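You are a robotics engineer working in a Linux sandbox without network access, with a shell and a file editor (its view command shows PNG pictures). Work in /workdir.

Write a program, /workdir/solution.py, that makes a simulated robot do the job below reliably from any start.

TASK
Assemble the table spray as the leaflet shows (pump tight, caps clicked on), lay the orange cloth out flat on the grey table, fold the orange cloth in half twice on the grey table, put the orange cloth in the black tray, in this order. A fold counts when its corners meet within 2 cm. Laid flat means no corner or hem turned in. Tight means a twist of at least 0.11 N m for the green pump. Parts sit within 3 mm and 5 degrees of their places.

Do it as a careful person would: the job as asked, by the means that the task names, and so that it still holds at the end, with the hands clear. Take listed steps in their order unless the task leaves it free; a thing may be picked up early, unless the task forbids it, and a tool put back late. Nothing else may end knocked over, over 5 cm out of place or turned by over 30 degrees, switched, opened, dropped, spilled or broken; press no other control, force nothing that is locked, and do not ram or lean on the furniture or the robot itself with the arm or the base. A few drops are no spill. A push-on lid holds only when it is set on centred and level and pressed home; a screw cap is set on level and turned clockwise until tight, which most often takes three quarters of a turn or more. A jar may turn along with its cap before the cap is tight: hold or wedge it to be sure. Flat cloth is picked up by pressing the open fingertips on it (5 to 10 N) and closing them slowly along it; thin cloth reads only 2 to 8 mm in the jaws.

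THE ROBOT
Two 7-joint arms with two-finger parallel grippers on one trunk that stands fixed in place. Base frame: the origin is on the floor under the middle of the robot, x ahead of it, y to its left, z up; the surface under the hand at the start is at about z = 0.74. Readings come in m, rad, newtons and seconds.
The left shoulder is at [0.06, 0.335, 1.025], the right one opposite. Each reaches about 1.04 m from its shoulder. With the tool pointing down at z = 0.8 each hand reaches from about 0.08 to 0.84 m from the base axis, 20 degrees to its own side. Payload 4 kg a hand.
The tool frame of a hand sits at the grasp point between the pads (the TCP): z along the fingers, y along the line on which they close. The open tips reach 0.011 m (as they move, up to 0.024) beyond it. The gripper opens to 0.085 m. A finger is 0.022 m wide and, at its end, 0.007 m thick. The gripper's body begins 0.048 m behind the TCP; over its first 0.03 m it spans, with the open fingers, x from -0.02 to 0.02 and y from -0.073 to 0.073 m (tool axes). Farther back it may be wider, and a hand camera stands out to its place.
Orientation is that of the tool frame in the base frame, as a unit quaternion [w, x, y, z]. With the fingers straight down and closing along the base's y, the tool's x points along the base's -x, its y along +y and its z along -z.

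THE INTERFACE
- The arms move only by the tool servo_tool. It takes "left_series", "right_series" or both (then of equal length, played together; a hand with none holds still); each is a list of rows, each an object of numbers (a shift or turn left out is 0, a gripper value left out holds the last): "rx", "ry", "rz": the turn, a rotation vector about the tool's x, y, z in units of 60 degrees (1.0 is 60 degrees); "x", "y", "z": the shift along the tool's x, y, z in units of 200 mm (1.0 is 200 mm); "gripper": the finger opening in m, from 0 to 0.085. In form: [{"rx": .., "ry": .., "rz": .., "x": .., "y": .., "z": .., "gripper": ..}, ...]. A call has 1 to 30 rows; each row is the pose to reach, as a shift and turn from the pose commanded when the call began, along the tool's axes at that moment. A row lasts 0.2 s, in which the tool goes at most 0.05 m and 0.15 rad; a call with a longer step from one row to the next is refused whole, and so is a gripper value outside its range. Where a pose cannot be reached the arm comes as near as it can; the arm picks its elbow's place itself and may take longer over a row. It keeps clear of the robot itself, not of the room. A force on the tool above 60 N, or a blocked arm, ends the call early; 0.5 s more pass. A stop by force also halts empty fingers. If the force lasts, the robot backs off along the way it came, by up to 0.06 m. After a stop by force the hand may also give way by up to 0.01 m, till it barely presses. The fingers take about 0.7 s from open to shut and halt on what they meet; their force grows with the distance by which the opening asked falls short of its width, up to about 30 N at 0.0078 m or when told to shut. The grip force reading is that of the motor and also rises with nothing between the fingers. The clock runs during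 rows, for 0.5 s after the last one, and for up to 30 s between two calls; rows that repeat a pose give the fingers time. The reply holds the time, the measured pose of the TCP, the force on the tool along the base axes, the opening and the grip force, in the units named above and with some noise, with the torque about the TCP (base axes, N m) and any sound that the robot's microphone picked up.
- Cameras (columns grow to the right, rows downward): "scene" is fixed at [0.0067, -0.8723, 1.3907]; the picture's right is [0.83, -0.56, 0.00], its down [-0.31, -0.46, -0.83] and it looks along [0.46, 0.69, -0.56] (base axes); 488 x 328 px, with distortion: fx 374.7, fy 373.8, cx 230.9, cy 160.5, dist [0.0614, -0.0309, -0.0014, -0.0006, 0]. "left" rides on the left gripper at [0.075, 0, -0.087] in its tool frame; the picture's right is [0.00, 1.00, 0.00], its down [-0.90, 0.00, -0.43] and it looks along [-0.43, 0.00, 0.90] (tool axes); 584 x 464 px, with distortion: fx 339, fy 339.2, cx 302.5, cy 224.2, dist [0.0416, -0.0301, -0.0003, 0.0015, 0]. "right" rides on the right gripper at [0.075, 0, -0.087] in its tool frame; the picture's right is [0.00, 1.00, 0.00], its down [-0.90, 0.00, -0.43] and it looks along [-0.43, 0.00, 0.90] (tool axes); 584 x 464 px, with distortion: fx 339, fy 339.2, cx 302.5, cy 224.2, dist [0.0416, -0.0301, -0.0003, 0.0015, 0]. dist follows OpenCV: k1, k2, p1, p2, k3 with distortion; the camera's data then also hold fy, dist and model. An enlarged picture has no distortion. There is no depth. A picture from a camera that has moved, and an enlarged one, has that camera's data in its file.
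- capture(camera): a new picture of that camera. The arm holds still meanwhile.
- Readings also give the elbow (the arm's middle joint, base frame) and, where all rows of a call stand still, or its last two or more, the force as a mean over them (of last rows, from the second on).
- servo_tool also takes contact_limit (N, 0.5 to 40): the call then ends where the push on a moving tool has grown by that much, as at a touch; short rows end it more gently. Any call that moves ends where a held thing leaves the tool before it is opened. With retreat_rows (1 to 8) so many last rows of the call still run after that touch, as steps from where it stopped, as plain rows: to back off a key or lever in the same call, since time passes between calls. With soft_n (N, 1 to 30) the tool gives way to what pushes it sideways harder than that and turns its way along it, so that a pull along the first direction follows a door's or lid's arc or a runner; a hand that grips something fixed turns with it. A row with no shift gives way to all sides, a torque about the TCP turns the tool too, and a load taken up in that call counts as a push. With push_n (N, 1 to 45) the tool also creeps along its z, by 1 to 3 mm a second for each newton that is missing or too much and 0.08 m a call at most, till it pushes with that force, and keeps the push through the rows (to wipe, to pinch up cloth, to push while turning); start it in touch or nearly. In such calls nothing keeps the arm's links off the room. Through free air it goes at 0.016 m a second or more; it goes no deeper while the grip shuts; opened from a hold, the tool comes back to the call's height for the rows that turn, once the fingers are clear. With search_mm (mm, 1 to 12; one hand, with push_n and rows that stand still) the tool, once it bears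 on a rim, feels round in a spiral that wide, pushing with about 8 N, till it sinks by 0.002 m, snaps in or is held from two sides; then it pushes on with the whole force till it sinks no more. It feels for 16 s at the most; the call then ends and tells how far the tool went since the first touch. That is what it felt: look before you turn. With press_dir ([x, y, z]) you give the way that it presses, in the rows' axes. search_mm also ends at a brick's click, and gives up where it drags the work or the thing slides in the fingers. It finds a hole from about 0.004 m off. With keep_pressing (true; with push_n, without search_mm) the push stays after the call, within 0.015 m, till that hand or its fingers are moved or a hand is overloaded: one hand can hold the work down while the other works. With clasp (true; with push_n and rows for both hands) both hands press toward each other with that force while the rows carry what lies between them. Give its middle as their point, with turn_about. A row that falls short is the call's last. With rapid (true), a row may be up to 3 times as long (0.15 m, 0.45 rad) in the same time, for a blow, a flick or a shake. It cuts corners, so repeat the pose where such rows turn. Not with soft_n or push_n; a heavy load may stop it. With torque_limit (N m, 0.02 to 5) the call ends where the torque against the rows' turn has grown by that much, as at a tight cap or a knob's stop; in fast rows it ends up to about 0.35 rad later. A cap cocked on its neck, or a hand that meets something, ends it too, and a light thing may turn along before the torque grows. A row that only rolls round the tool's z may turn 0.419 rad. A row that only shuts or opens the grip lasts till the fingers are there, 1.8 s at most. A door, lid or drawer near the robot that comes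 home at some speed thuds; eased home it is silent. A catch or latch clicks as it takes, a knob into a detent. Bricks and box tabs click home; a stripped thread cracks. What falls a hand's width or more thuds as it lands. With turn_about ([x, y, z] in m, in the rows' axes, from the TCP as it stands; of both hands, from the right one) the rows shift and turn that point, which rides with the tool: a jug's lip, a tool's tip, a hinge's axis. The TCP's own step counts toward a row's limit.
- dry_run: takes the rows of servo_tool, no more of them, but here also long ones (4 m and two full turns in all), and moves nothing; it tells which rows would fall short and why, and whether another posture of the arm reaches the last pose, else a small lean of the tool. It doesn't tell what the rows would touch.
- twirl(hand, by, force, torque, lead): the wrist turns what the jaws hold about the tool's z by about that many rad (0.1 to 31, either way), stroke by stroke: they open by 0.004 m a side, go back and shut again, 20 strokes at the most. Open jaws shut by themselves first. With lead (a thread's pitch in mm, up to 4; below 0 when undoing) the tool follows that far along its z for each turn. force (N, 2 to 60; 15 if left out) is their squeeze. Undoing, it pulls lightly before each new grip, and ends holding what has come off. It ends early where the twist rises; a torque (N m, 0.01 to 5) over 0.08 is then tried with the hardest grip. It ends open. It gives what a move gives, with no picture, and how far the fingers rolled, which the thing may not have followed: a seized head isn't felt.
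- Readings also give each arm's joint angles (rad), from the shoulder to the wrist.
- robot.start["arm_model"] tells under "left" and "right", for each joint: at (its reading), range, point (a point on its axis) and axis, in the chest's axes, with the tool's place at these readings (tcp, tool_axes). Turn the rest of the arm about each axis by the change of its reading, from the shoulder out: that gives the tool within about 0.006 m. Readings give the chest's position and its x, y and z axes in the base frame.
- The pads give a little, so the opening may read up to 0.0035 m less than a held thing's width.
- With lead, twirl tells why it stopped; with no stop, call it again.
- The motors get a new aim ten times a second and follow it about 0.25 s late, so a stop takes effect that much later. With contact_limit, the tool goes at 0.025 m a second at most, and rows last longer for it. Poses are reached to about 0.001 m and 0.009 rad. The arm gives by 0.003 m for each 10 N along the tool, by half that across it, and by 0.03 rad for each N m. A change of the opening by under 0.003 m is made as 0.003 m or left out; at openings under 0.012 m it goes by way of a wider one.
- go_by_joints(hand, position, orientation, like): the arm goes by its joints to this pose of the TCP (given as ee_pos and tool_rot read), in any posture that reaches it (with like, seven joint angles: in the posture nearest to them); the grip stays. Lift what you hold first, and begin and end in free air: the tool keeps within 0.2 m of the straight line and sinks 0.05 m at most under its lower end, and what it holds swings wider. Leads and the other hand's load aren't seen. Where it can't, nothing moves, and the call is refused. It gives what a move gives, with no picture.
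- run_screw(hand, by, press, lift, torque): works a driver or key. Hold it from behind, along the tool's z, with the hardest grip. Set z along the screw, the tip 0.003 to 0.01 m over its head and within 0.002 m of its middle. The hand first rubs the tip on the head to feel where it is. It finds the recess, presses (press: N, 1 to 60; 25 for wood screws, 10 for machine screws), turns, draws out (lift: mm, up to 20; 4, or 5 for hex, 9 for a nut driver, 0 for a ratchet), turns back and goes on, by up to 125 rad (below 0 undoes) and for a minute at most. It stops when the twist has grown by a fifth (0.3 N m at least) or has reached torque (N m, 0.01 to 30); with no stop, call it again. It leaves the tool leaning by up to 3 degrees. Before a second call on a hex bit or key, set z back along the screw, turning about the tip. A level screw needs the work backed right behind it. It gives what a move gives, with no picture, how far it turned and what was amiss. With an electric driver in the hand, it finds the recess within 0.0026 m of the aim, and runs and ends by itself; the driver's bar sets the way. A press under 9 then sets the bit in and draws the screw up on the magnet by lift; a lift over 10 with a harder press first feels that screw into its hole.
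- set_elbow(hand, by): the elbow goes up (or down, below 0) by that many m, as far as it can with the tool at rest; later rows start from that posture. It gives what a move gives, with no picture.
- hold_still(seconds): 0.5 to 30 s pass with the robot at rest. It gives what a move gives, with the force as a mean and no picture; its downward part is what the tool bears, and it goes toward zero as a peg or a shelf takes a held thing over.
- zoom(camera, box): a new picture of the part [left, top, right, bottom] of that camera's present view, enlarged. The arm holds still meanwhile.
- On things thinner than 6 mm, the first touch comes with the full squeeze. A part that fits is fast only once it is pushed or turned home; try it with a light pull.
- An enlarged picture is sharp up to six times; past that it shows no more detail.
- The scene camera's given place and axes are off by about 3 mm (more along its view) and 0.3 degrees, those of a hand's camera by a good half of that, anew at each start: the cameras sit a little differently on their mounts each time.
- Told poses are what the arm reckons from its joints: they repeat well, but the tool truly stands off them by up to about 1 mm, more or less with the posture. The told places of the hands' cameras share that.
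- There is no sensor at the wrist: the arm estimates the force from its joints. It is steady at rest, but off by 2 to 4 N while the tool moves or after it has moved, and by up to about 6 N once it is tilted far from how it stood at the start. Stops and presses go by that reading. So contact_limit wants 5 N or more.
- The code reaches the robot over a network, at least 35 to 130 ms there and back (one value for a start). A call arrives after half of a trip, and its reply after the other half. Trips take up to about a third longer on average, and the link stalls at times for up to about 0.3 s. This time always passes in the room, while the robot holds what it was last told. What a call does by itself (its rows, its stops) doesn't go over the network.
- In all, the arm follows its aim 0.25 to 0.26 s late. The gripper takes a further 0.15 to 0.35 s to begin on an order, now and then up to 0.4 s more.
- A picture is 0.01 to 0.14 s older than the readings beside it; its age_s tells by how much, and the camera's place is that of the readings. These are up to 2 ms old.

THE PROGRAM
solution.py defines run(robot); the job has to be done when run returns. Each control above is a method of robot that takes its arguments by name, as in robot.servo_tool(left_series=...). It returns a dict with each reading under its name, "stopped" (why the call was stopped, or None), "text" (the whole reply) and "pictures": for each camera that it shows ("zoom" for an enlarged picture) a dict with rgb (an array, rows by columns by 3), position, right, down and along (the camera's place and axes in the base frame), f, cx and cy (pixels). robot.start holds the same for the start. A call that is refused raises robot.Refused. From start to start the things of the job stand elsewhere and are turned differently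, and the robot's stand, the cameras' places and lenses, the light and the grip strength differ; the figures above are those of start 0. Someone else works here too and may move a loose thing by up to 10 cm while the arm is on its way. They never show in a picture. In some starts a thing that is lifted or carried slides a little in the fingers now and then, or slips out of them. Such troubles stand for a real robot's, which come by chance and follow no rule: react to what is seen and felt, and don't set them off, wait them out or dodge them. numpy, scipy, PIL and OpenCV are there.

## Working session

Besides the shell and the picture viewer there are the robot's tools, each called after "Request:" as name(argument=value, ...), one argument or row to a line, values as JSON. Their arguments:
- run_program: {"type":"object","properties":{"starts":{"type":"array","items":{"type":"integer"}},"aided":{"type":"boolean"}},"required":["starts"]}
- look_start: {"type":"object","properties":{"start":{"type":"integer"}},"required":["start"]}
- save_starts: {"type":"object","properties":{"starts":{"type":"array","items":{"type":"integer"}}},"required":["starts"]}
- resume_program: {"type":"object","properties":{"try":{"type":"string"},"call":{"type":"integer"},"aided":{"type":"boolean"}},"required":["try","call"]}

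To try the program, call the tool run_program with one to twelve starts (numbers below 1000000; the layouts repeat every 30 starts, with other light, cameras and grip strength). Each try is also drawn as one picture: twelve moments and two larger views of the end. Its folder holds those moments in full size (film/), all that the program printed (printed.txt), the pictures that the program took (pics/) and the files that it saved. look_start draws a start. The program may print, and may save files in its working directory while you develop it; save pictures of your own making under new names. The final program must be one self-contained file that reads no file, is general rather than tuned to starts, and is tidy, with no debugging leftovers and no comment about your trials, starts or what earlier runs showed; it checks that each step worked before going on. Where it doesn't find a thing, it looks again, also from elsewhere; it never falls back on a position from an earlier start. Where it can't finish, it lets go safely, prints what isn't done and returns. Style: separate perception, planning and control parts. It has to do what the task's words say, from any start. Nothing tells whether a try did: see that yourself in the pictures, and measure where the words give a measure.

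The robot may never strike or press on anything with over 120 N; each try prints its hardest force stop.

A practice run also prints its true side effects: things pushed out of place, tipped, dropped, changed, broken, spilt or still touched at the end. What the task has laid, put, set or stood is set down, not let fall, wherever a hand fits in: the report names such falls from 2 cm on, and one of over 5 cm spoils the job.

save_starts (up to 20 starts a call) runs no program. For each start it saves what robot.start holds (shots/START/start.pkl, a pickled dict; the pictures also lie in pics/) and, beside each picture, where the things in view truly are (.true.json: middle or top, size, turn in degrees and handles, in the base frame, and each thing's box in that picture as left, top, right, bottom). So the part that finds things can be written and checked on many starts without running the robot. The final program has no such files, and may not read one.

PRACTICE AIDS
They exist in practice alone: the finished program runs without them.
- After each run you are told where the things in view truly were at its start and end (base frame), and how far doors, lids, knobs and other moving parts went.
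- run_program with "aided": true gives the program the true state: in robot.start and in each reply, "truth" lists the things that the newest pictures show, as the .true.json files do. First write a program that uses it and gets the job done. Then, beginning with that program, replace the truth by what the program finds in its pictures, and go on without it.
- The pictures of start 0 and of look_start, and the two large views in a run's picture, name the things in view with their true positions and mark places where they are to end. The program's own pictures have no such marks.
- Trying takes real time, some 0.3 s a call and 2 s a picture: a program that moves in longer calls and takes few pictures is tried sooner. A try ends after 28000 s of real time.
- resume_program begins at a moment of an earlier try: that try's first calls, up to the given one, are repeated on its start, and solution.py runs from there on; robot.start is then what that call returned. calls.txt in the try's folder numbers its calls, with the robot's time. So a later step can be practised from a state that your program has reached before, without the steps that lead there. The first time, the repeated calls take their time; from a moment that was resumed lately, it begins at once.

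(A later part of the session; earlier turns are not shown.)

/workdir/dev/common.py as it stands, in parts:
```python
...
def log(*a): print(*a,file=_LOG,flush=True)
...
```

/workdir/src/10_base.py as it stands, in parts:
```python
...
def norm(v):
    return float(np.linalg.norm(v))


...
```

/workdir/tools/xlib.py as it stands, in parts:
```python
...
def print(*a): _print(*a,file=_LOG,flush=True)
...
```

Request:
run_program(
  starts=[61,62,63,64,65,66,67,68,69,70,71,72],
  aided=true,
)

```text
start 61: the program crashed; ended at 983 s after 459 calls; force stops 0; side effects: none; picture: runs/024_start61/film.png
truly, at the start (base frame, m): white mister bottle middle [0.492, 0.312, 0.803], turned 27.0 degrees; yellow neck ring middle [0.496, 0.222, 0.744], turned -32.0 degrees; green pump middle [0.676, 0.231, 0.809], turned -87.0 degrees; spray button middle [0.618, 0.135, 0.748], turned 144.0 degrees; blue cover middle [0.412, 0.104, 0.756], turned 83.0 degrees; orange cloth middle [0.561, -0.037, 0.756], its own corners [[0.639, 0.032, 0.751], [0.617, -0.061, 0.741], [0.66, -0.093, 0.758], [0.408, -0.033, 0.754]], 33% lying open; grey table top [0.63, -0.01, 0.74], turned -90.0 degrees; cloth tray top [0.555, -0.313, 0.744], turned -68.0 degrees; pump stand middle [0.676, 0.231, 0.786], turned -87.0 degrees
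truly, at the end (base frame, m): white mister bottle middle [0.492, 0.311, 0.803], turned 28.0 degrees; yellow neck ring middle [0.492, 0.312, 0.847], turned -76.0 degrees; green pump middle [0.492, 0.311, 0.829], turned -101.0 degrees; blue cover middle [0.492, 0.311, 0.888], turned 109.0 degrees; orange cloth middle [0.543, 0.063, 0.745], its own corners [[0.678, 0.194, 0.763], [0.443, 0.103, 0.743], [0.369, -0.047, 0.741], [0.657, -0.082, 0.752]], 79% lying open; grey table top [0.63, -0.01, 0.74], turned -90.0 degrees; cloth tray top [0.555, -0.313, 0.744], turned -68.0 degrees; black tray middle [0.555, -0.313, 0.755], turned -68.0 degrees; pump stand middle [0.676, 0.231, 0.786], turned -87.0 degrees
Traceback (most recent call last):
  File "solution.py", line 1884, in run
    cycles(arms,room,mat,np.random.default_rng(int(abs(arms.state['left_ee_pos'][0]*1e4)+room.cloth.area*1e7)))
    ~~~~~~^^^^^^^^^^^^^^^^^^^^^^^^^^^^^^^^^^^^^^^^^^^^^^^^^^^^^^^^^^^^^^^^^^^^^^^^^^^^^^^^^^^^^^^^^^^^^^^^^^^^^
  File "solution.py", line 1859, in cycles
    CTX.clear(); CTX.update(cycle=k,stage='lay'); cloth=W.flatten()
                                                        ~~~~~~~~~^^
  File "solution.py", line 1442, in flatten
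    raise Trouble("the cloth does not come to lie flat")
<run_path>.Trouble: the cloth does not come to lie flat

start 62: the program ran to its end; ended at 1295 s after 518 calls; force stops 0; side effects: none; picture: runs/024_start62/film.png
truly, at the start (base frame, m): white mister bottle middle [0.548, 0.137, 0.803], turned 159.0 degrees; yellow neck ring middle [0.536, 0.333, 0.744], turned -175.0 degrees; green pump middle [0.47, 0.229, 0.809], turned -73.0 degrees; spray button middle [0.363, 0.277, 0.748], turned 31.0 degrees; blue cover middle [0.33, 0.325, 0.756], turned -176.0 degrees; orange cloth middle [0.437, -0.051, 0.756], its own corners [[0.527, -0.01, 0.745], [0.484, -0.1, 0.743], [0.485, -0.17, 0.741], [0.278, -0.02, 0.741]], 32% lying open; grey table top [0.58, -0.01, 0.74], turned -90.0 degrees; cloth tray top [0.465, -0.356, 0.744], turned -109.0 degrees; pump stand middle [0.47, 0.229, 0.786], turned -73.0 degrees; black tray middle [0.465, -0.356, 0.755], turned -109.0 degrees
truly, at the end (base frame, m): white mister bottle middle [0.552, 0.325, 0.803], turned 158.0 degrees; yellow neck ring middle [0.552, 0.325, 0.847], turned 138.0 degrees; green pump middle [0.552, 0.325, 0.829], turned -74.0 degrees; blue cover middle [0.552, 0.325, 0.888], turned -55.0 degrees; orange cloth middle [0.438, -0.025, 0.746], its own corners [[0.381, 0.064, 0.742], [0.369, 0.044, 0.743], [0.366, 0.046, 0.751], [0.366, 0.03, 0.742]], 26% lying open; grey table top [0.58, -0.01, 0.74], turned -90.0 degrees; cloth tray top [0.465, -0.356, 0.744], turned -109.0 degrees; pump stand middle [0.47, 0.229, 0.786], turned -73.0 degrees; black tray middle [0.465, -0.356, 0.755], turned -109.0 degrees; leaflet middle [0.772, 0.13, 0.873], turned -99.0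 degrees

start 63: the program crashed; ended at 289 s after 146 calls; force stops 0; side effects: none; picture: runs/024_start63/film.png
truly, at the start (base frame, m): white mister bottle middle [0.367, 0.284, 0.803], turned -67.0 degrees; yellow neck ring middle [0.313, 0.147, 0.744], turned 90.0 degrees; green pump middle [0.508, 0.28, 0.809], turned -93.0 degrees; spray button middle [0.467, 0.029, 0.748], turned 136.0 degrees; blue cover middle [0.441, 0.196, 0.756], turned -66.0 degrees; orange cloth middle [0.429, -0.045, 0.755], its own corners [[0.487, 0.044, 0.745], [0.511, -0.065, 0.741], [0.527, -0.143, 0.744], [0.269, -0.046, 0.746]], 39% lying open; grey table top [0.53, -0.06, 0.74], turned -90.0 degrees; cloth tray top [0.359, -0.364, 0.744], turned -127.0 degrees; pump stand middle [0.508, 0.28, 0.786], turned -93.0 degrees; leaflet middle [0.744, -0.027, 0.873], turned -92.0 degrees; black tray middle [0.359, -0.364, 0.755], turned -127.0 degrees
truly, at the end (base frame, m): white mister bottle middle [0.368, 0.286, 0.803], turned -67.0 degrees; yellow neck ring middle [0.368, 0.286, 0.847], turned 105.0 degrees; green pump middle [0.368, 0.286, 0.829], turned -123.0 degrees; spray button middle [0.467, 0.029, 0.748], turned 136.0 degrees; blue cover middle [0.441, 0.196, 0.756], turned -66.0 degrees; orange cloth middle [0.429, -0.045, 0.755], its own corners [[0.487, 0.044, 0.745], [0.511, -0.065, 0.741], [0.527, -0.143, 0.744], [0.269, -0.046, 0.746]], 39% lying open; grey table top [0.53, -0.06, 0.74], turned -90.0 degrees; cloth tray top [0.359, -0.364, 0.744], turned -127.0 degrees; pump stand middle [0.508, 0.28, 0.786], turned -93.0 degrees; black tray middle [0.359, -0.364, 0.755], turned -127.0 degrees
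Traceback (most recent call last):
  File "solution.py", line 1883, in run
    arms,room,mat=assemble(robot)
                  ~~~~~~~~^^^^^^^
  File "solution.py", line 1847, in assemble
    A=Assembly(arms,room); A.run(); log('SQUINT',A.squint)
                           ~~~~~^^
  File "solution.py", line 1762, in run
    self.mount(part, fasten)
    ~~~~~~~~~~^^^^^^^^^^^^^^
  File "solution.py", line 1742, in mount
    self.take(part)
    ~~~~~~~~~^^^^^^
  File "solution.py", line 1634, in take
    raise Trouble(f"the {part.name} cannot be taken")
<run_path>.Trouble: the spray button cannot be taken

start 64: the program crashed; ended at 37 s after 33 calls; force stops 0; side effects: none; picture: runs/024_start64/film.png
truly, at the start (base frame, m): white mister bottle middle [0.509, 0.048, 0.803], turned 71.0 degrees; yellow neck ring middle [0.338, 0.059, 0.744], turned 95.0 degrees; green pump middle [0.689, 0.087, 0.809], turned -125.0 degrees; spray button middle [0.453, 0.113, 0.748], turned -53.0 degrees; blue cover middle [0.415, 0.203, 0.756], turned -94.0 degrees; orange cloth middle [0.531, -0.119, 0.757], its own corners [[0.604, -0.045, 0.753], [0.592, -0.146, 0.741], [0.639, -0.2, 0.742], [0.374, -0.166, 0.741]], 34% lying open; grey table top [0.63, -0.11, 0.74], turned -90.0 degrees; cloth tray top [0.487, -0.404, 0.744], turned -106.0 degrees; pump stand middle [0.689, 0.087, 0.786], turned -125.0 degrees; black tray middle [0.487, -0.404, 0.755], turned -106.0 degrees
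truly, at the end (base frame, m): white mister bottle middle [0.509, 0.048, 0.803], turned 71.0 degrees; yellow neck ring middle [0.338, 0.059, 0.744], turned 95.0 degrees; green pump middle [0.689, 0.087, 0.809], turned -125.0 degrees; spray button middle [0.453, 0.113, 0.748], turned -53.0 degrees; blue cover middle [0.415, 0.203, 0.756], turned -94.0 degrees; orange cloth middle [0.531, -0.119, 0.757], its own corners [[0.604, -0.045, 0.753], [0.592, -0.146, 0.741], [0.639, -0.2, 0.742], [0.374, -0.166, 0.741]], 34% lying open; grey table top [0.63, -0.11, 0.74], turned -90.0 degrees; cloth tray top [0.487, -0.404, 0.744], turned -106.0 degrees; black tray middle [0.487, -0.404, 0.755], turned -106.0 degrees; pump stand middle [0.689, 0.087, 0.786], turned -125.0 degrees
Traceback (most recent call last):
  File "solution.py", line 1883, in run
    arms,room,mat=assemble(robot)
                  ~~~~~~~~^^^^^^^
  File "solution.py", line 1846, in assemble
    room=survey(arms); log('ROOM',room.edge,room.leaflet,room.tray,{p.name:x for p,x in room.places.items()})
  File "solution.py", line 1311, in survey
    raise Trouble("not all of the job's things are to be seen")
<run_path>.Trouble: not all of the job's things are to be seen

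start 65: the program ran to its end; ended at 755 s after 333 calls; force stops 0; side effects: none; picture: runs/024_start65/film.png
truly, at the start (base frame, m): white mister bottle middle [0.33, 0.276, 0.803], turned -165.0 degrees; yellow neck ring middle [0.538, 0.285, 0.744], turned 64.0 degrees; green pump middle [0.486, 0.423, 0.809], turned -70.0 degrees; spray button middle [0.424, 0.252, 0.748], turned -69.0 degrees; blue cover middle [0.471, 0.302, 0.756], turned -108.0 degrees; orange cloth middle [0.363, 0.054, 0.757], its own corners [[0.456, 0.095, 0.748], [0.426, 0.005, 0.743], [0.413, -0.06, 0.743], [0.216, 0.091, 0.753]], 29% lying open; grey table top [0.53, 0.09, 0.74], turned -90.0 degrees; cloth tray top [0.442, -0.28, 0.744], turned -110.0 degrees; pump stand middle [0.486, 0.423, 0.786], turned -70.0 degrees
truly, at the end (base frame, m): white mister bottle middle [0.328, 0.501, 0.803], turned -170.0 degrees; yellow neck ring middle [0.328, 0.502, 0.847], turned 43.0 degrees; green pump middle [0.328, 0.501, 0.829], turned -110.0 degrees; blue cover middle [0.328, 0.501, 0.888], turned -152.0 degrees; orange cloth middle [0.411, 0.147, 0.749], its own corners [[0.313, 0.165, 0.741], [0.319, 0.162, 0.743], [0.326, 0.149, 0.741], [0.308, 0.157, 0.748]], 26% lying open; grey table top [0.53, 0.09, 0.74], turned -90.0 degrees; cloth tray top [0.417, -0.27, 0.744], turned -110.0 degrees; pump stand middle [0.486, 0.423, 0.786], turned -70.0 degrees; leaflet middle [0.711, 0.129, 0.873], turned -96.0 degrees; black tray middle [0.417, -0.27, 0.755], turned -110.0 degrees

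start 66: the program ran to its end; ended at 936 s after 376 calls; force stops 0; side effects: none; picture: runs/024_start66/film.png
truly, at the start (base frame, m): white mister bottle middle [0.586, 0.31, 0.803], turned -48.0 degrees; yellow neck ring middle [0.293, 0.21, 0.744], turned 6.0 degrees; green pump middle [0.377, 0.262, 0.809], turned -62.0 degrees; spray button middle [0.503, 0.217, 0.748], turned -129.0 degrees; blue cover middle [0.362, 0.364, 0.756], turned 56.0 degrees; orange cloth middle [0.41, 0.094, 0.759], its own corners [[0.485, 0.142, 0.746], [0.447, 0.043, 0.741], [0.499, 0.047, 0.741], [0.333, 0.065, 0.785]], 24% lying open; grey table top [0.53, 0.04, 0.74], turned -90.0 degrees; cloth tray top [0.376, -0.266, 0.744], turned -106.0 degrees; pump stand middle [0.377, 0.262, 0.786], turned -62.0 degrees; black tray middle [0.376, -0.266, 0.755], turned -106.0 degrees; leaflet middle [0.747, 0.134, 0.873], turned -94.0 degrees
truly, at the end (base frame, m): orange cloth middle [0.377, -0.254, 0.75], its own corners [[0.332, -0.162, 0.745], [0.328, -0.171, 0.747], [0.321, -0.173, 0.745], [0.317, -0.171, 0.747]], 27% lying open; grey table top [0.53, 0.04, 0.74], turned -90.0 degrees; cloth tray top [0.376, -0.266, 0.744], turned -106.0 degrees; black tray middle [0.376, -0.266, 0.755], turned -106.0 degrees; pump stand middle [0.377, 0.262, 0.786], turned -62.0 degrees

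start 67: the program ran to its end; ended at 911 s after 379 calls; force stops 0; side effects: none; picture: runs/024_start67/film.png
truly, at the start (base frame, m): white mister bottle middle [0.444, 0.197, 0.803], turned 16.0 degrees; yellow neck ring middle [0.486, 0.47, 0.744], turned 68.0 degrees; green pump middle [0.585, 0.415, 0.809], turned -91.0 degrees; spray button middle [0.543, 0.313, 0.748], turned 119.0 degrees; blue cover middle [0.345, 0.45, 0.756], turned -150.0 degrees; orange cloth middle [0.458, 0.057, 0.755], its own corners [[0.57, 0.086, 0.75], [0.507, -0.013, 0.741], [0.461, 0.006, 0.784], [0.329, 0.145, 0.752]], 38% lying open; grey table top [0.58, 0.09, 0.74], turned -90.0 degrees; cloth tray top [0.413, -0.227, 0.744], turned -103.0 degrees; pump stand middle [0.585, 0.415, 0.786], turned -91.0 degrees; black tray middle [0.413, -0.227, 0.755], turned -103.0 degrees; leaflet middle [0.731, 0.135, 0.873], turned -75.0 degrees
truly, at the end (base frame, m): white mister bottle middle [0.452, 0.426, 0.803], turned 18.0 degrees; green pump middle [0.452, 0.426, 0.829], turned -148.0 degrees; blue cover middle [0.452, 0.426, 0.888], turned -180.0 degrees; orange cloth middle [0.4, -0.243, 0.756], its own corners [[0.343, -0.197, 0.745], [0.372, -0.144, 0.758], [0.357, -0.15, 0.75], [0.362, -0.149, 0.748]], 25% lying open; grey table top [0.58, 0.09, 0.74], turned -90.0 degrees; cloth tray top [0.413, -0.227, 0.744], turned -103.0 degrees; black tray middle [0.413, -0.227, 0.755], turned -103.0 degrees; pump stand middle [0.585, 0.415, 0.786], turned -91.0 degrees

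start 68: the program ran to its end; ended at 840 s after 343 calls; force stops 0; side effects: none; picture: runs/024_start68/film.png
truly, at the start (base frame, m): white mister bottle middle [0.552, 0.056, 0.803], turned -22.0 degrees; yellow neck ring middle [0.624, 0.118, 0.744], turned -15.0 degrees; green pump middle [0.659, 0.189, 0.809], turned -98.0 degrees; spray button middle [0.486, 0.246, 0.748], turned -52.0 degrees; blue cover middle [0.487, 0.067, 0.756], turned -76.0 degrees; orange cloth middle [0.57, -0.155, 0.755], its own corners [[0.662, -0.119, 0.745], [0.618, -0.2, 0.741], [0.62, -0.255, 0.744], [0.417, -0.115, 0.746]], 37% lying open; grey table top [0.68, -0.11, 0.74], turned -90.0 degrees; cloth tray top [0.613, -0.478, 0.744], turned -104.0 degrees; pump stand middle [0.659, 0.189, 0.786], turned -98.0 degrees
truly, at the end (base frame, m): white mister bottle middle [0.552, 0.225, 0.803], turned -28.0 degrees; yellow neck ring middle [0.552, 0.225, 0.847], turned -80.0 degrees; green pump middle [0.552, 0.225, 0.829], turned -116.0 degrees; blue cover middle [0.552, 0.225, 0.888], turned -46.0 degrees; orange cloth middle [0.621, -0.474, 0.75], its own corners [[0.562, -0.392, 0.746], [0.573, -0.391, 0.751], [0.562, -0.391, 0.758], [0.561, -0.405, 0.746]], 26% lying open; grey table top [0.68, -0.11, 0.74], turned -90.0 degrees; cloth tray top [0.613, -0.478, 0.744], turned -104.0 degrees; black tray middle [0.613, -0.478, 0.755], turned -104.0 degrees

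start 69: the program ran to its end; ended at 723 s after 300 calls; force stops 0; side effects: none; picture: runs/024_start69/film.png
truly, at the start (base frame, m): white mister bottle middle [0.428, 0.433, 0.803], turned -87.0 degrees; yellow neck ring middle [0.509, 0.262, 0.744], turned -78.0 degrees; green pump middle [0.345, 0.331, 0.809], turned -62.0 degrees; spray button middle [0.393, 0.5, 0.748], turned -83.0 degrees; blue cover middle [0.293, 0.241, 0.756], turned 45.0 degrees; orange cloth middle [0.374, 0.047, 0.755], its own corners [[0.462, 0.117, 0.746], [0.421, 0.019, 0.741], [0.447, -0.006, 0.775], [0.223, 0.048, 0.747]], 36% lying open; grey table top [0.53, 0.09, 0.74], turned -90.0 degrees; cloth tray top [0.44, -0.273, 0.744], turned -126.0 degrees; pump stand middle [0.345, 0.331, 0.786], turned -62.0 degrees; black tray middle [0.44, -0.273, 0.755], turned -126.0 degrees; leaflet middle [0.661, 0.279, 0.873], turned -93.0 degrees
truly, at the end (base frame, m): white mister bottle middle [0.477, 0.425, 0.803], turned -88.0 degrees; blue cover middle [0.477, 0.425, 0.888], turned 139.0 degrees; orange cloth middle [0.428, -0.29, 0.753], its own corners [[0.424, -0.182, 0.748], [0.429, -0.186, 0.747], [0.42, -0.193, 0.745], [0.379, -0.226, 0.75]], 28% lying open; grey table top [0.53, 0.09, 0.74], turned -90.0 degrees; cloth tray top [0.439, -0.274, 0.744], turned -126.0 degrees; black tray middle [0.439, -0.274, 0.755], turned -126.0 degrees; pump stand middle [0.345, 0.331, 0.786], turned -62.0 degrees; leaflet middle [0.661, 0.279, 0.873], turned -93.0 degrees

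start 70: the program ran to its end; ended at 902 s after 363 calls; force stops 0; side effects: none; picture: runs/024_start70/film.png
truly, at the start (base frame, m): white mister bottle middle [0.308, 0.217, 0.803], turned 14.0 degrees; yellow neck ring middle [0.463, 0.138, 0.744], turned -99.0 degrees; green pump middle [0.494, 0.286, 0.809], turned -88.0 degrees; spray button middle [0.478, 0.051, 0.748], turned 63.0 degrees; blue cover middle [0.569, 0.031, 0.756], turned 135.0 degrees; orange cloth middle [0.453, -0.092, 0.76], its own corners [[0.551, -0.053, 0.746], [0.497, -0.144, 0.741], [0.512, -0.142, 0.741], [0.324, -0.016, 0.753]], 27% lying open; grey table top [0.58, -0.06, 0.74], turned -90.0 degrees; cloth tray top [0.548, -0.379, 0.744], turned -125.0 degrees; pump stand middle [0.494, 0.286, 0.786], turned -88.0 degrees; black tray middle [0.548, -0.379, 0.755], turned -125.0 degrees
truly, at the end (base frame, m): white mister bottle middle [0.301, 0.351, 0.803], turned 16.0 degrees; yellow neck ring middle [0.301, 0.352, 0.847], turned -98.0 degrees; green pump middle [0.301, 0.351, 0.829], turned -130.0 degrees; blue cover middle [0.301, 0.351, 0.888], turned 136.0 degrees; orange cloth middle [0.56, -0.363, 0.75], its own corners [[0.538, -0.263, 0.745], [0.545, -0.269, 0.751], [0.551, -0.266, 0.75], [0.543, -0.263, 0.746]], 26% lying open; grey table top [0.58, -0.06, 0.74], turned -90.0 degrees; cloth tray top [0.548, -0.379, 0.744], turned -125.0 degrees; black tray middle [0.548, -0.379, 0.755], turned -125.0 degrees; pump stand middle [0.494, 0.286, 0.786], turned -88.0 degrees

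start 71: the program crashed; ended at 1450 s after 565 calls; force stops 0; side effects: none; picture: runs/024_start71/film.png
truly, at the start (base frame, m): white mister bottle middle [0.303, 0.207, 0.803], turned -87.0 degrees; yellow neck ring middle [0.419, 0.309, 0.744], turned -49.0 degrees; green pump middle [0.552, 0.384, 0.809], turned -113.0 degrees; spray button middle [0.348, 0.444, 0.748], turned -79.0 degrees; blue cover middle [0.568, 0.217, 0.756], turned -85.0 degrees; orange cloth middle [0.485, 0.09, 0.758], its own corners [[0.57, 0.137, 0.753], [0.539, 0.05, 0.741], [0.567, 0.036, 0.747], [0.334, 0.104, 0.757]], 31% lying open; grey table top [0.58, 0.09, 0.74], turned -90.0 degrees; cloth tray top [0.388, -0.236, 0.744], turned -78.0 degrees; pump stand middle [0.552, 0.384, 0.786], turned -113.0 degrees; black tray middle [0.388, -0.236, 0.755], turned -78.0 degrees
truly, at the end (base frame, m): white mister bottle middle [0.462, 0.365, 0.763], turned -141.0 degrees; yellow neck ring middle [0.49, 0.332, 0.758], turned -141.0 degrees; green pump middle [0.478, 0.346, 0.76], turned -134.0 degrees; blue cover middle [0.516, 0.301, 0.756], turned -141.0 degrees; orange cloth middle [0.442, 0.111, 0.742], its own corners [[0.295, 0.255, 0.741], [0.297, -0.042, 0.744], [0.59, -0.033, 0.741], [0.582, 0.261, 0.752]], 100% lying open; grey table top [0.58, 0.09, 0.74], turned -90.0 degrees; cloth tray top [0.388, -0.236, 0.744], turned -78.0 degrees; pump stand middle [0.552, 0.384, 0.786], turned -113.0 degrees; leaflet middle [0.768, 0.09, 0.873], turned -103.0 degrees; black tray middle [0.388, -0.236, 0.755], turned -78.0 degrees
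Traceback (most recent call last):
  File "solution.py", line 1884, in run
    cycles(arms,room,mat,np.random.default_rng(int(abs(arms.state['left_ee_pos'][0]*1e4)+room.cloth.area*1e7)))
    ~~~~~~^^^^^^^^^^^^^^^^^^^^^^^^^^^^^^^^^^^^^^^^^^^^^^^^^^^^^^^^^^^^^^^^^^^^^^^^^^^^^^^^^^^^^^^^^^^^^^^^^^^^^
  File "solution.py", line 1859, in cycles
    CTX.clear(); CTX.update(cycle=k,stage='lay'); cloth=W.flatten()
                                                        ~~~~~~~~~^^
  File "solution.py", line 1442, in flatten
    raise Trouble("the cloth does not come to lie flat")
<run_path>.Trouble: the cloth does not come to lie flat

start 72: the program crashed; ended at 504 s after 223 calls; force stops 0; side effects: none; picture: runs/024_start72/film.png
truly, at the start (base frame, m): white mister bottle middle [0.477, 0.346, 0.803], turned 151.0 degrees; yellow neck ring middle [0.474, 0.426, 0.744], turned -2.0 degrees; green pump middle [0.713, 0.402, 0.809], turned -74.0 degrees; spray button middle [0.553, 0.462, 0.748], turned -132.0 degrees; blue cover middle [0.556, 0.256, 0.756], turned -129.0 degrees; orange cloth middle [0.525, 0.131, 0.755], its own corners [[0.615, 0.16, 0.756], [0.598, 0.072, 0.743], [0.581, 0.101, 0.753], [0.37, 0.145, 0.764]], 36% lying open; grey table top [0.68, 0.09, 0.74], turned -90.0 degrees; cloth tray top [0.542, -0.263, 0.744], turned -85.0 degrees; pump stand middle [0.713, 0.402, 0.786], turned -74.0 degrees; black tray middle [0.542, -0.263, 0.755], turned -85.0 degrees
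truly, at the end (base frame, m): white mister bottle middle [0.475, 0.501, 0.803], turned 152.0 degrees; yellow neck ring middle [0.475, 0.501, 0.847], turned 44.0 degrees; green pump middle [0.475, 0.501, 0.829], turned -105.0 degrees; blue cover middle [0.475, 0.501, 0.888], turned -130.0 degrees; orange cloth middle [0.527, -0.31, 0.756], its own corners [[0.477, -0.263, 0.745], [0.469, -0.208, 0.755], [0.401, -0.338, 0.758], [0.478, -0.248, 0.746]], 28% lying open; grey table top [0.68, 0.09, 0.74], turned -90.0 degrees; cloth tray top [0.542, -0.263, 0.744], turned -85.0 degrees; black tray middle [0.542, -0.263, 0.755], turned -85.0 degrees
Traceback (most recent call last):
  File "solution.py", line 1884, in run
    cycles(arms,room,mat,np.random.default_rng(int(abs(arms.state['left_ee_pos'][0]*1e4)+room.cloth.area*1e7)))
    ~~~~~~^^^^^^^^^^^^^^^^^^^^^^^^^^^^^^^^^^^^^^^^^^^^^^^^^^^^^^^^^^^^^^^^^^^^^^^^^^^^^^^^^^^^^^^^^^^^^^^^^^^^^
  File "solution.py", line 1858, in cycles
    CTX.update(stage='undo'); W.shake_out(cloth)
                              ~~~~~~~~~~~^^^^^^^
  File "solution.py", line 1424, in shake_out
    raise Trouble("the cloth is out of reach")
<run_path>.Trouble: the cloth is out of reach
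```

```bash
cd /workdir; for d in runs/024_start*; do echo "== ${d: -2} $(grep -E '^BOTTLE' $d/log.txt | cut -c1-50) lays: $(grep -E '^SEEN lay|^ERR1' $d/log.txt | sed -E 's/^SEEN lay.* ([0-9.]+)$/\1/; s/^ERR1.*/|/' | tr '\n' ' ')"; grep -E "^ERR" $d/log.txt | sed -E 's/Knack\(opening=([0-9.]+), press=([0-9.]+), hanging=[0-9.]+, drag=([0-9.]+), lean=([0-9.]+).*taut=([0-9.]+).*/w\1 p\2 d\3 l\4 t\5/' | tr '\n' ';'; echo; done
```

```text
== 61 BOTTLE [0.4931 0.3108] 256.7 lays: 0.33 0.5 1.0 | 0.16 0.18 0.3 0.3 0.3 0.3 0.27 0.44 0.79 0.79 0.79 0.79 0.79 0.79 0.79 0.79 
ERR1 12 w0.055 p10.0 d0.055 l0.0 t0.0;ERR2 16 w0.07 p18.0 d0.055 l35.0 t0.0;ERRS 24 opennear 0.0 0.045;
== 62 BOTTLE [0.5514 0.3243] 348.3 lays: 0.32 0.97 0.99 | 0.19 0.34 0.63 0.76 0.91 0.92 0.92 0.9 0.38 0.37 0.37 0.58 0.84 0.99 | 
ERR1 13 w0.04 p10.0 d0.055 l0.0 t0.0;ERR2 19 w0.07 p18.0 d0.055 l35.0 t0.0;ERRS 18 spine 0.0 0.045;ERR1 8 w0.055 p10.0 d0.08 l0.0 t0.0;ERR2 37 w0.07 p18.0 d0.055 l0.0 t0.0;
== 63  lays: 

== 64  lays: 

== 65 BOTTLE [0.3286 0.5015] 297.8 lays: 0.29 0.94 0.92 0.91 0.99 | 
ERR1 9 w0.055 p10.0 d0.08 l0.0 t0.002;ERR2 19 w0.07 p18.0 d0.055 l35.0 t0.0;ERRS 19 spine 0.0 0.035;ERRS 19 freenear 0.0 0.045;ERRS 19 freenear 0.0 0.035;ERRS 21 freenear 0.0 0.045;
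== 66 BOTTLE [0.5747 0.3754] 328.2 lays: 0.24 0.37 0.6 1.0 | 0.17 0.17 0.26 0.29 0.99 | 
ERR1 4 w0.055 p10.0 d0.055 l0.0 t0.0;ERR2 54 w0.07 p12.0 d0.055 l35.0 t0.0;ERR1 11 w0.04 p10.0 d0.055 l0.0 t0.002;ERR2 24 w0.055 p12.0 d0.055 l0.0 t0.0;ERRS 17 trail 0.08 0.035;
== 67 BOTTLE [0.4535 0.4264] 338.6 lays: 0.38 0.75 1.0 | 0.34 0.64 1.0 | 
ERR1 3 w0.055 p10.0 d0.08 l0.0 t0.002;ERR2 34 w0.055 p18.0 d0.055 l0.0 t0.0;ERRS 50 freenear 0.0 0.045;ERR1 12 w0.055 p10.0 d0.08 l0.0 t0.0;ERR2 25 w0.07 p12.0 d0.055 l0.0 t0.0;ERRS 21 open 0.0 0.035;ERRS 27 opennear 0.0 0.045;ERRS 60 opennear 0.0 0.035;
== 68 BOTTLE [0.5506 0.2251] 319.0 lays: 0.37 0.76 0.98 | 0.24 0.43 0.55 1.0 | 
ERR1 3 w0.055 p10.0 d0.055 l0.0 t0.0;ERR2 42 w0.07 p12.0 d0.055 l35.0 t0.0;ERR1 6 w0.04 p10.0 d0.055 l0.0 t0.002;ERR2 21 w0.07 p12.0 d0.055 l0.0 t0.0;ERRS 18 opennear 0.0 0.045;
== 69 BOTTLE [0.4762 0.424 ] 277.3 lays: 0.36 0.97 0.99 1.0 0.99 0.99 0.99 0.99 | 
ERR1 6 w0.055 p10.0 d0.055 l0.0 t0.0;ERR2 32 w0.055 p12.0 d0.055 l0.0 t0.0;ERRS 64 free 0.0 0.035;
== 70 BOTTLE [0.3005 0.3512] 271.9 lays: 0.27 0.32 0.45 0.72 0.99 1.0 | 0.43 0.57 1.0 | 
ERR1 7 w0.055 p10.0 d0.08 l0.0 t0.002;ERR2 17 w0.07 p12.0 d0.055 l35.0 t0.0;ERRS 18 trail 0.08 0.045;ERR1 9 w0.055 p10.0 d0.08 l0.0 t0.002;ERR2 17 w0.07 p18.0 d0.055 l0.0 t0.0;ERRS 13 trail 0.06 0.035;
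== 71 BOTTLE [0.3025 0.2005] 371.0 lays: 0.31 0.72 0.93 0.48 0.96 0.97 | 0.42 0.5 0.81 0.95 0.94 0.95 0.96 0.48 0.75 0.73 0.54 0.35 0.23 0.59 0.61 0.75 
ERR1 291 w0.04 p10.0 d0.055 l0.0 t0.002;
== 72 BOTTLE [0.4746 0.4996] 277.6 lays: 0.36 0.78 1.0 | 
ERR1 8 w0.04 p10.0 d0.055 l0.0 t0.002;ERR2 29 w0.055 p18.0 d0.055 l0.0 t0.0;ERRS 147 freenear 0.0 0.035;
```

```bash
cd /workdir && cat > tools/t16.py <<'E'
import json,sys,numpy as np,glob,re
def perp(v): return np.array([-v[1],v[0]])
def fmt(a): return ' '.join('%+3.0f'%x for x in np.ravel(a))
for d in sys.argv[1:]:
    R=[json.loads(l) for l in open(d+'/data.jsonl')]; held=re.findall(r'o(0\.\d+) g\d+.*o(0\.\d+) g\d+.*\nMARK pinched',open(d+'/log.txt').read())
    for cyc in sorted({r.get('cycle',0) for r in R}):
        S={(r['stage'],r['tag']):r for r in R if r.get('cycle')==cyc}
        if ('f2','seenf2') not in S or ('f2','hang') not in S: continue
        flat=np.array(S['lay','seenlay']['C'])[:,:2]; w1=np.array(S['f1','seenf1']['way']); C1=np.array(S['f1','seenf1']['C'])[:,:2]
        w2=np.array(S['f2','seenf2']['way']); k=S['f2','seenf2']['knack']
        bottom=(flat-flat.mean(0))@w1>0; ax=perp(w1); ax=ax if ax@w2>-0.1 else -ax
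        front=(C1-C1.mean(0))@ax>0
        try: o=[int(np.flatnonzero((bottom==b)&(front==f))[0]) for b,f in ((0,1),(1,1),(1,0),(0,0))]
        except IndexError: continue
        g=lambda t:np.array(S['f2',t]['C'])[o]*1000
        C1=C1[o]*1000; P=g('pinched')[:,:2]; sg=np.array([1,1,-1,-1])
        side=perp(w2)*np.sign(perp(ax)@w1)
        E=g('seenf2'); E0=E[:,:2]-E[:,:2].mean(0); H=g('hang')
        print(d[-2:],cyc,'w%2.0f p%2.0f l%2.0f'%(k['opening']*1000,k['press'],k['lean']),'turn%3.0f'%np.degrees(np.arccos(np.clip(ax@w2,-1,1))),'| f1 lat',fmt([(C1[0]-C1[1])@ax,(C1[2]-C1[3])@ax]),'len',fmt([(C1[0]-C1[1])@w1,(C1[3]-C1[2])@w1]),
          '| gath',fmt((C1-P)@ax*sg),'| hang',fmt(H[:,2]-H[:,2].mean()),'| lag',fmt(E0@w2),'side',fmt(E0@side),'| %2.0f'%max(np.linalg.norm(a-b) for a in E0 for b in E0),'z',fmt(E[:,2]-740))
E
python3 tools/t16.py runs/023_start60 runs/024_start{61,62,65,66,67,68,69,70,72}
```

```text
60 0 w70 p18 l 0 turn  0 | f1 lat  -1  +1 len  -5  -7 | gath +29 +30 +29 +34 | hang  -2  -6  -2 +10 | lag  +6  -4  -4  +1 side  -2  +2  +4  -4 | 12 z  +4  +7  +9  +9
61 0 w70 p18 l35 turn  0 | f1 lat  +6  -6 len  +8 +10 | gath +33 +31 +32 +32 | hang  -5  -8  +2 +12 | lag  +6  -7  -4  +5 side  -3  -6  +4  +4 | 16 z  +1  +3 +15 +16
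62 0 w70 p18 l35 turn  0 | f1 lat +10 -12 len  +6  -6 | gath +30 +27 +32 +31 | hang  -5  -5  -6 +15 | lag  +8  -5  -9  +6 side  -2  -2  +6  -3 | 19 z  +1  +1  +5  +7
62 1 w70 p18 l 0 turn  0 | f1 lat  -7  +2 len  -3  -1 | gath +29 +28 +31 +31 | hang  +2 -19  +7  +9 | lag +16 -18  +2  +0 side  -4 +10  -1  -4 | 37 z  +2  +2  +3 +11
65 0 w70 p18 l35 turn 45 | f1 lat  +3  -1 len  -9  -6 | gath +36 +35 +34 +35 | hang  -2  -4  -4 +12 | lag +10  -5  -7  +3 side  -4  +4  +4  -4 | 19 z  +1  +3  +5  +4
66 0 w70 p12 l35 turn  0 | f1 lat  -4  -3 len  -1  -3 | gath +24 +25 +34 +33 | hang  +0 -30 +12 +18 | lag  +9 -31  +9 +12 side  -6 +23  -7  -9 | 54 z  +3  +6  +9 +17
66 1 w55 p12 l 0 turn  0 | f1 lat  +6  -6 len  -4  -9 | gath +27 +26 +23 +21 | hang  +2  +0 -10  +6 | lag +10  +1 -12  -0 side  -3  +4  +7  -7 | 24 z  +1  +3  +1  +1
67 0 w55 p18 l 0 turn 45 | f1 lat  -3  +0 len  -1  -3 | gath +26 +26 +22 +21 | hang  +9  -5  -4  +0 | lag +23  -4  -9 -11 side  -4  +1  +3  -0 | 34 z  +1  +1  +3  +8
67 1 w70 p12 l 0 turn 45 | f1 lat  +1  -5 len  -1 -11 | gath +31 +30 +29 +29 | hang  -2  -6  -4 +12 | lag +12  -7  -8  +3 side  -7  -1  +9  -1 | 25 z  +3  +5  +6 +13
68 0 w70 p12 l35 turn 45 | f1 lat  +2  -2 len  -1  -2 | gath +35 +35 +29 +29 | hang  +9  +6 -13  -1 | lag +19  +5 -16  -8 side -12  -6 +11  +6 | 42 z  +1  +6  +2  +5
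68 1 w70 p12 l 0 turn 45 | f1 lat  +1  -1 len  +6  -6 | gath +36 +37 +39 +37 | hang  +3  -3  -3  +4 | lag +13  -3  -6  -5 side  -3  -5  +6  +1 | 21 z  +1  +1  +4 +12
69 0 w55 p12 l 0 turn  0 | f1 lat  -3  +4 len  -5  -3 | gath +25 +26 +25 +25 | hang  +1  -5  +2  +2 | lag +22  -6  -8 -10 side  -5  +3  +3  -0 | 32 z  +5  +3  +6  +8
70 0 w70 p12 l35 turn  0 | f1 lat  +3  -6 len  +5  -3 | gath +29 +27 +30 +32 | hang  -3  -7  -7 +16 | lag  +6  -5  -8  +8 side  +2  +0  +2  -4 | 17 z  +3  +8  +9  +7
70 1 w70 p18 l 0 turn  0 | f1 lat  +3  -3 len  -4  -8 | gath +32 +32 +37 +36 | hang  +0  -5  -1  +6 | lag  +7  -2  -4  -2 side  -7  -1  +6  +1 | 17 z  +1  +1  +5  +4
72 0 w55 p18 l 0 turn 45 | f1 lat  +4  -7 len  +5  -3 | gath +25 +27 +19 +19 | hang  +2  -0 -10  +9 | lag +16  +1 -11  -6 side  -5  -2  +5  +2 | 29 z  +1  +4  +1 +17
```

```bash
cd /workdir && cat > tools/t17.py <<'E'
import json,sys,numpy as np
def perp(v): return np.array([-v[1],v[0]])
def fmt(a): return ' '.join('%+3.0f'%x for x in np.ravel(a))
for d in sys.argv[1:]:
    R=[json.loads(l) for l in open(d+'/data.jsonl')]
    for i,r in enumerate(R):
        if r['tag']!='seenst': continue
        j=max(k for k in range(i) if R[k]['tag'].startswith('seen')); S={x['tag']:np.array(x['C'])*1000 for x in R[j+1:i+1]}; B=np.array(R[j]['C'])*1000
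        w0,w=np.array(r['way0']),np.array(r['way']); k=r['knack']; o=np.argsort(-(B[:,:2]@w0))
        rel=lambda C,w:(C[o,:2]-C[:,:2].mean(0))@np.array([w,perp(w)]).T
        a,b=rel(B,w0),rel(S['seenst'],w); sp=lambda E:max(np.linalg.norm(p-q) for p in E for q in E)
        print(d[-2:],r['stage'],'%-9s'%k.get('kind'),'w%.0f'%(k['opening']*1000),'lag',fmt(a[:,0]),'side',fmt(a[:,1]),'| zpin',fmt(S['pinched'][o,2]-740),'| dlag',fmt((b-a)[:,0]),'dside',fmt((b-a)[:,1]),'| %2.0f %2.0f'%(sp(a),sp(b)))
E
python3 tools/t17.py runs/024_start{61,62,65,66,67,68,69,70,72}; grep -hE "leant|blocked|out of reach" runs/024_start*/log.txt | grep -oE "(the [a-z]+ [a-z ]+ leant on something, up to [0-9]+ N|blocked \([a-z ]+\)|(left|right) hand out of reach|row [0-9]+: [a-z' ]+)" | sed -E 's/row [0-9]+: //' | sort | uniq -c; grep -n "SEEN f1" -B3 runs/024_start{67,68,69,70}/log.txt | grep -oE "start[0-9]+|\[[0-9]+\] [0-9.]+" | tr '\n' ' '
```

```text
61 st0 opennear  w45 lag  +6  +5  -4  -7 side  -3  +4  +4  -6 | zpin  +7 +41 +39  +5 | dlag  -1  +1  -1  +1 dside +14  -3  -7  -4 | 16 24
62 st0 spine     w45 lag  +8  +6  -5  -9 side  -2  -3  -2  +6 | zpin  +1  +8  +1  +5 | dlag -15  +5  +2  +8 dside  +2  -1  +5  -7 | 19 18
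65 st0 spine     w35 lag +10  +3  -5  -7 side  -4  -4  +4  +4 | zpin  +1  +4  +3  +5 | dlag  -3  -2  +2  +3 dside  -4  -1  +2  +3 | 19 19
65 st1 freenear  w45 lag  +7  +1  -3  -5 side  -8  -5  +6  +7 | zpin  +1  +4  +3  +5 | dlag  +3  +2  -2  -3 dside  +4  +1  -2  -3 | 19 19
65 st2 freenear  w35 lag +10  +3  -5  -7 side  -4  -4  +4  +4 | zpin  +1  +4  +3  +5 | dlag  -3  -2  +2  +3 dside  -4  -1  +2  +3 | 19 19
65 st3 freenear  w45 lag  +7  +1  -3  -5 side  -8  -5  +6  +7 | zpin +11 +41  +9  +9 | dlag  +6  -6  +2  -3 dside  +8  -2  -1  -5 | 19 21
66 st0 trail     w35 lag +10  +1  -0 -12 side  -3  +4  -7  +7 | zpin  +1  +3  +1  +1 | dlag  -6  -1  +4  +2 dside  +1  +0  +1  -2 | 24 17
67 st0 freenear  w45 lag +23  -4  -9 -11 side  -4  +1  +3  -0 | zpin  +1  +8 +16 +24 | dlag  +6  -2  -3  -1 dside +24  -6 -10  -8 | 34 50
67 st0 open      w35 lag +12  +3  -7  -8 side  +7  +1  +1  -9 | zpin  +6 +29 +17 +17 | dlag  +0  -3  +3  -0 dside  -5  +5  -4  +4 | 25 21
67 st1 opennear  w45 lag +12  -0  -3  -8 side  +2  +6  -3  -5 | zpin  +7 +45 +24 +30 | dlag  +1  +2  -0  -2 dside -15  +4  +6  +5 | 21 27
67 st2 opennear  w35 lag +13  +1  -4 -10 side -14 +10  +3  +0 | zpin  +1 +33 +14 +17 | dlag -20  +8  +5  +7 dside -26  +8  +8  +9 | 27 60
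68 st0 opennear  w45 lag +13  -3  -5  -6 side  -3  -5  +1  +6 | zpin  +7 +18 +45 +32 | dlag  -3  +1  +2  -0 dside  +2  +2  -5  +1 | 21 18
69 st0 free      w35 lag +22  -6  -8 -10 side  -5  +3  +3  -0 | zpin  +5  +5 +13 +13 | dlag +21  -2 -11  -9 dside  -5  +1  +4  +0 | 32 64
70 st0 trail     w45 lag  +8  +6  -5  -8 side  -4  +2  +0  +2 | zpin  +6  +3  +7  +8 | dlag  +2  -7  +2  +3 dside  -1  +0  -0  +1 | 17 18
70 st0 trail     w35 lag  +7  -2  -2  -4 side  -7  +1  -1  +6 | zpin  +1  +4  +1  +5 | dlag  -5  +4  +0  +0 dside  +1  +1  -2  -1 | 17 13
72 st0 freenear  w35 lag +16  +1  -6 -11 side  -5  -2  +2  +5 | zpin  +1 +15 +36 +14 | dlag -16 -16 -48 +79 dside +25 +26 +16 -67 | 29 147
      1 blocked (arm near the other arm)
     65 joint 
    100 left hand out of reach
     62 right hand out of reach
     21 the arm would meet the other arm
      1 the arm would meet the robot's body
      2 the right forearm leant on something, up to 4 N
start67 start67 [217] 473.7 start67 [218] 477.6 start67 start67 start67 [314] 743.9 start67 [315] 747.8 start67 start68 start68 [206] 469.0 start68 [207] 473.0 start68 start68 start68 [311] 752.2 start68 [312] 756.2 start68 start69 start69 [266] 626.5 start69 [267] 630.4 start69 start70 start70 [237] 550.6 start70 [238] 554.7 start70 start70 start70 [331] 817.9 start70 [332] 821.9 start70 
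```

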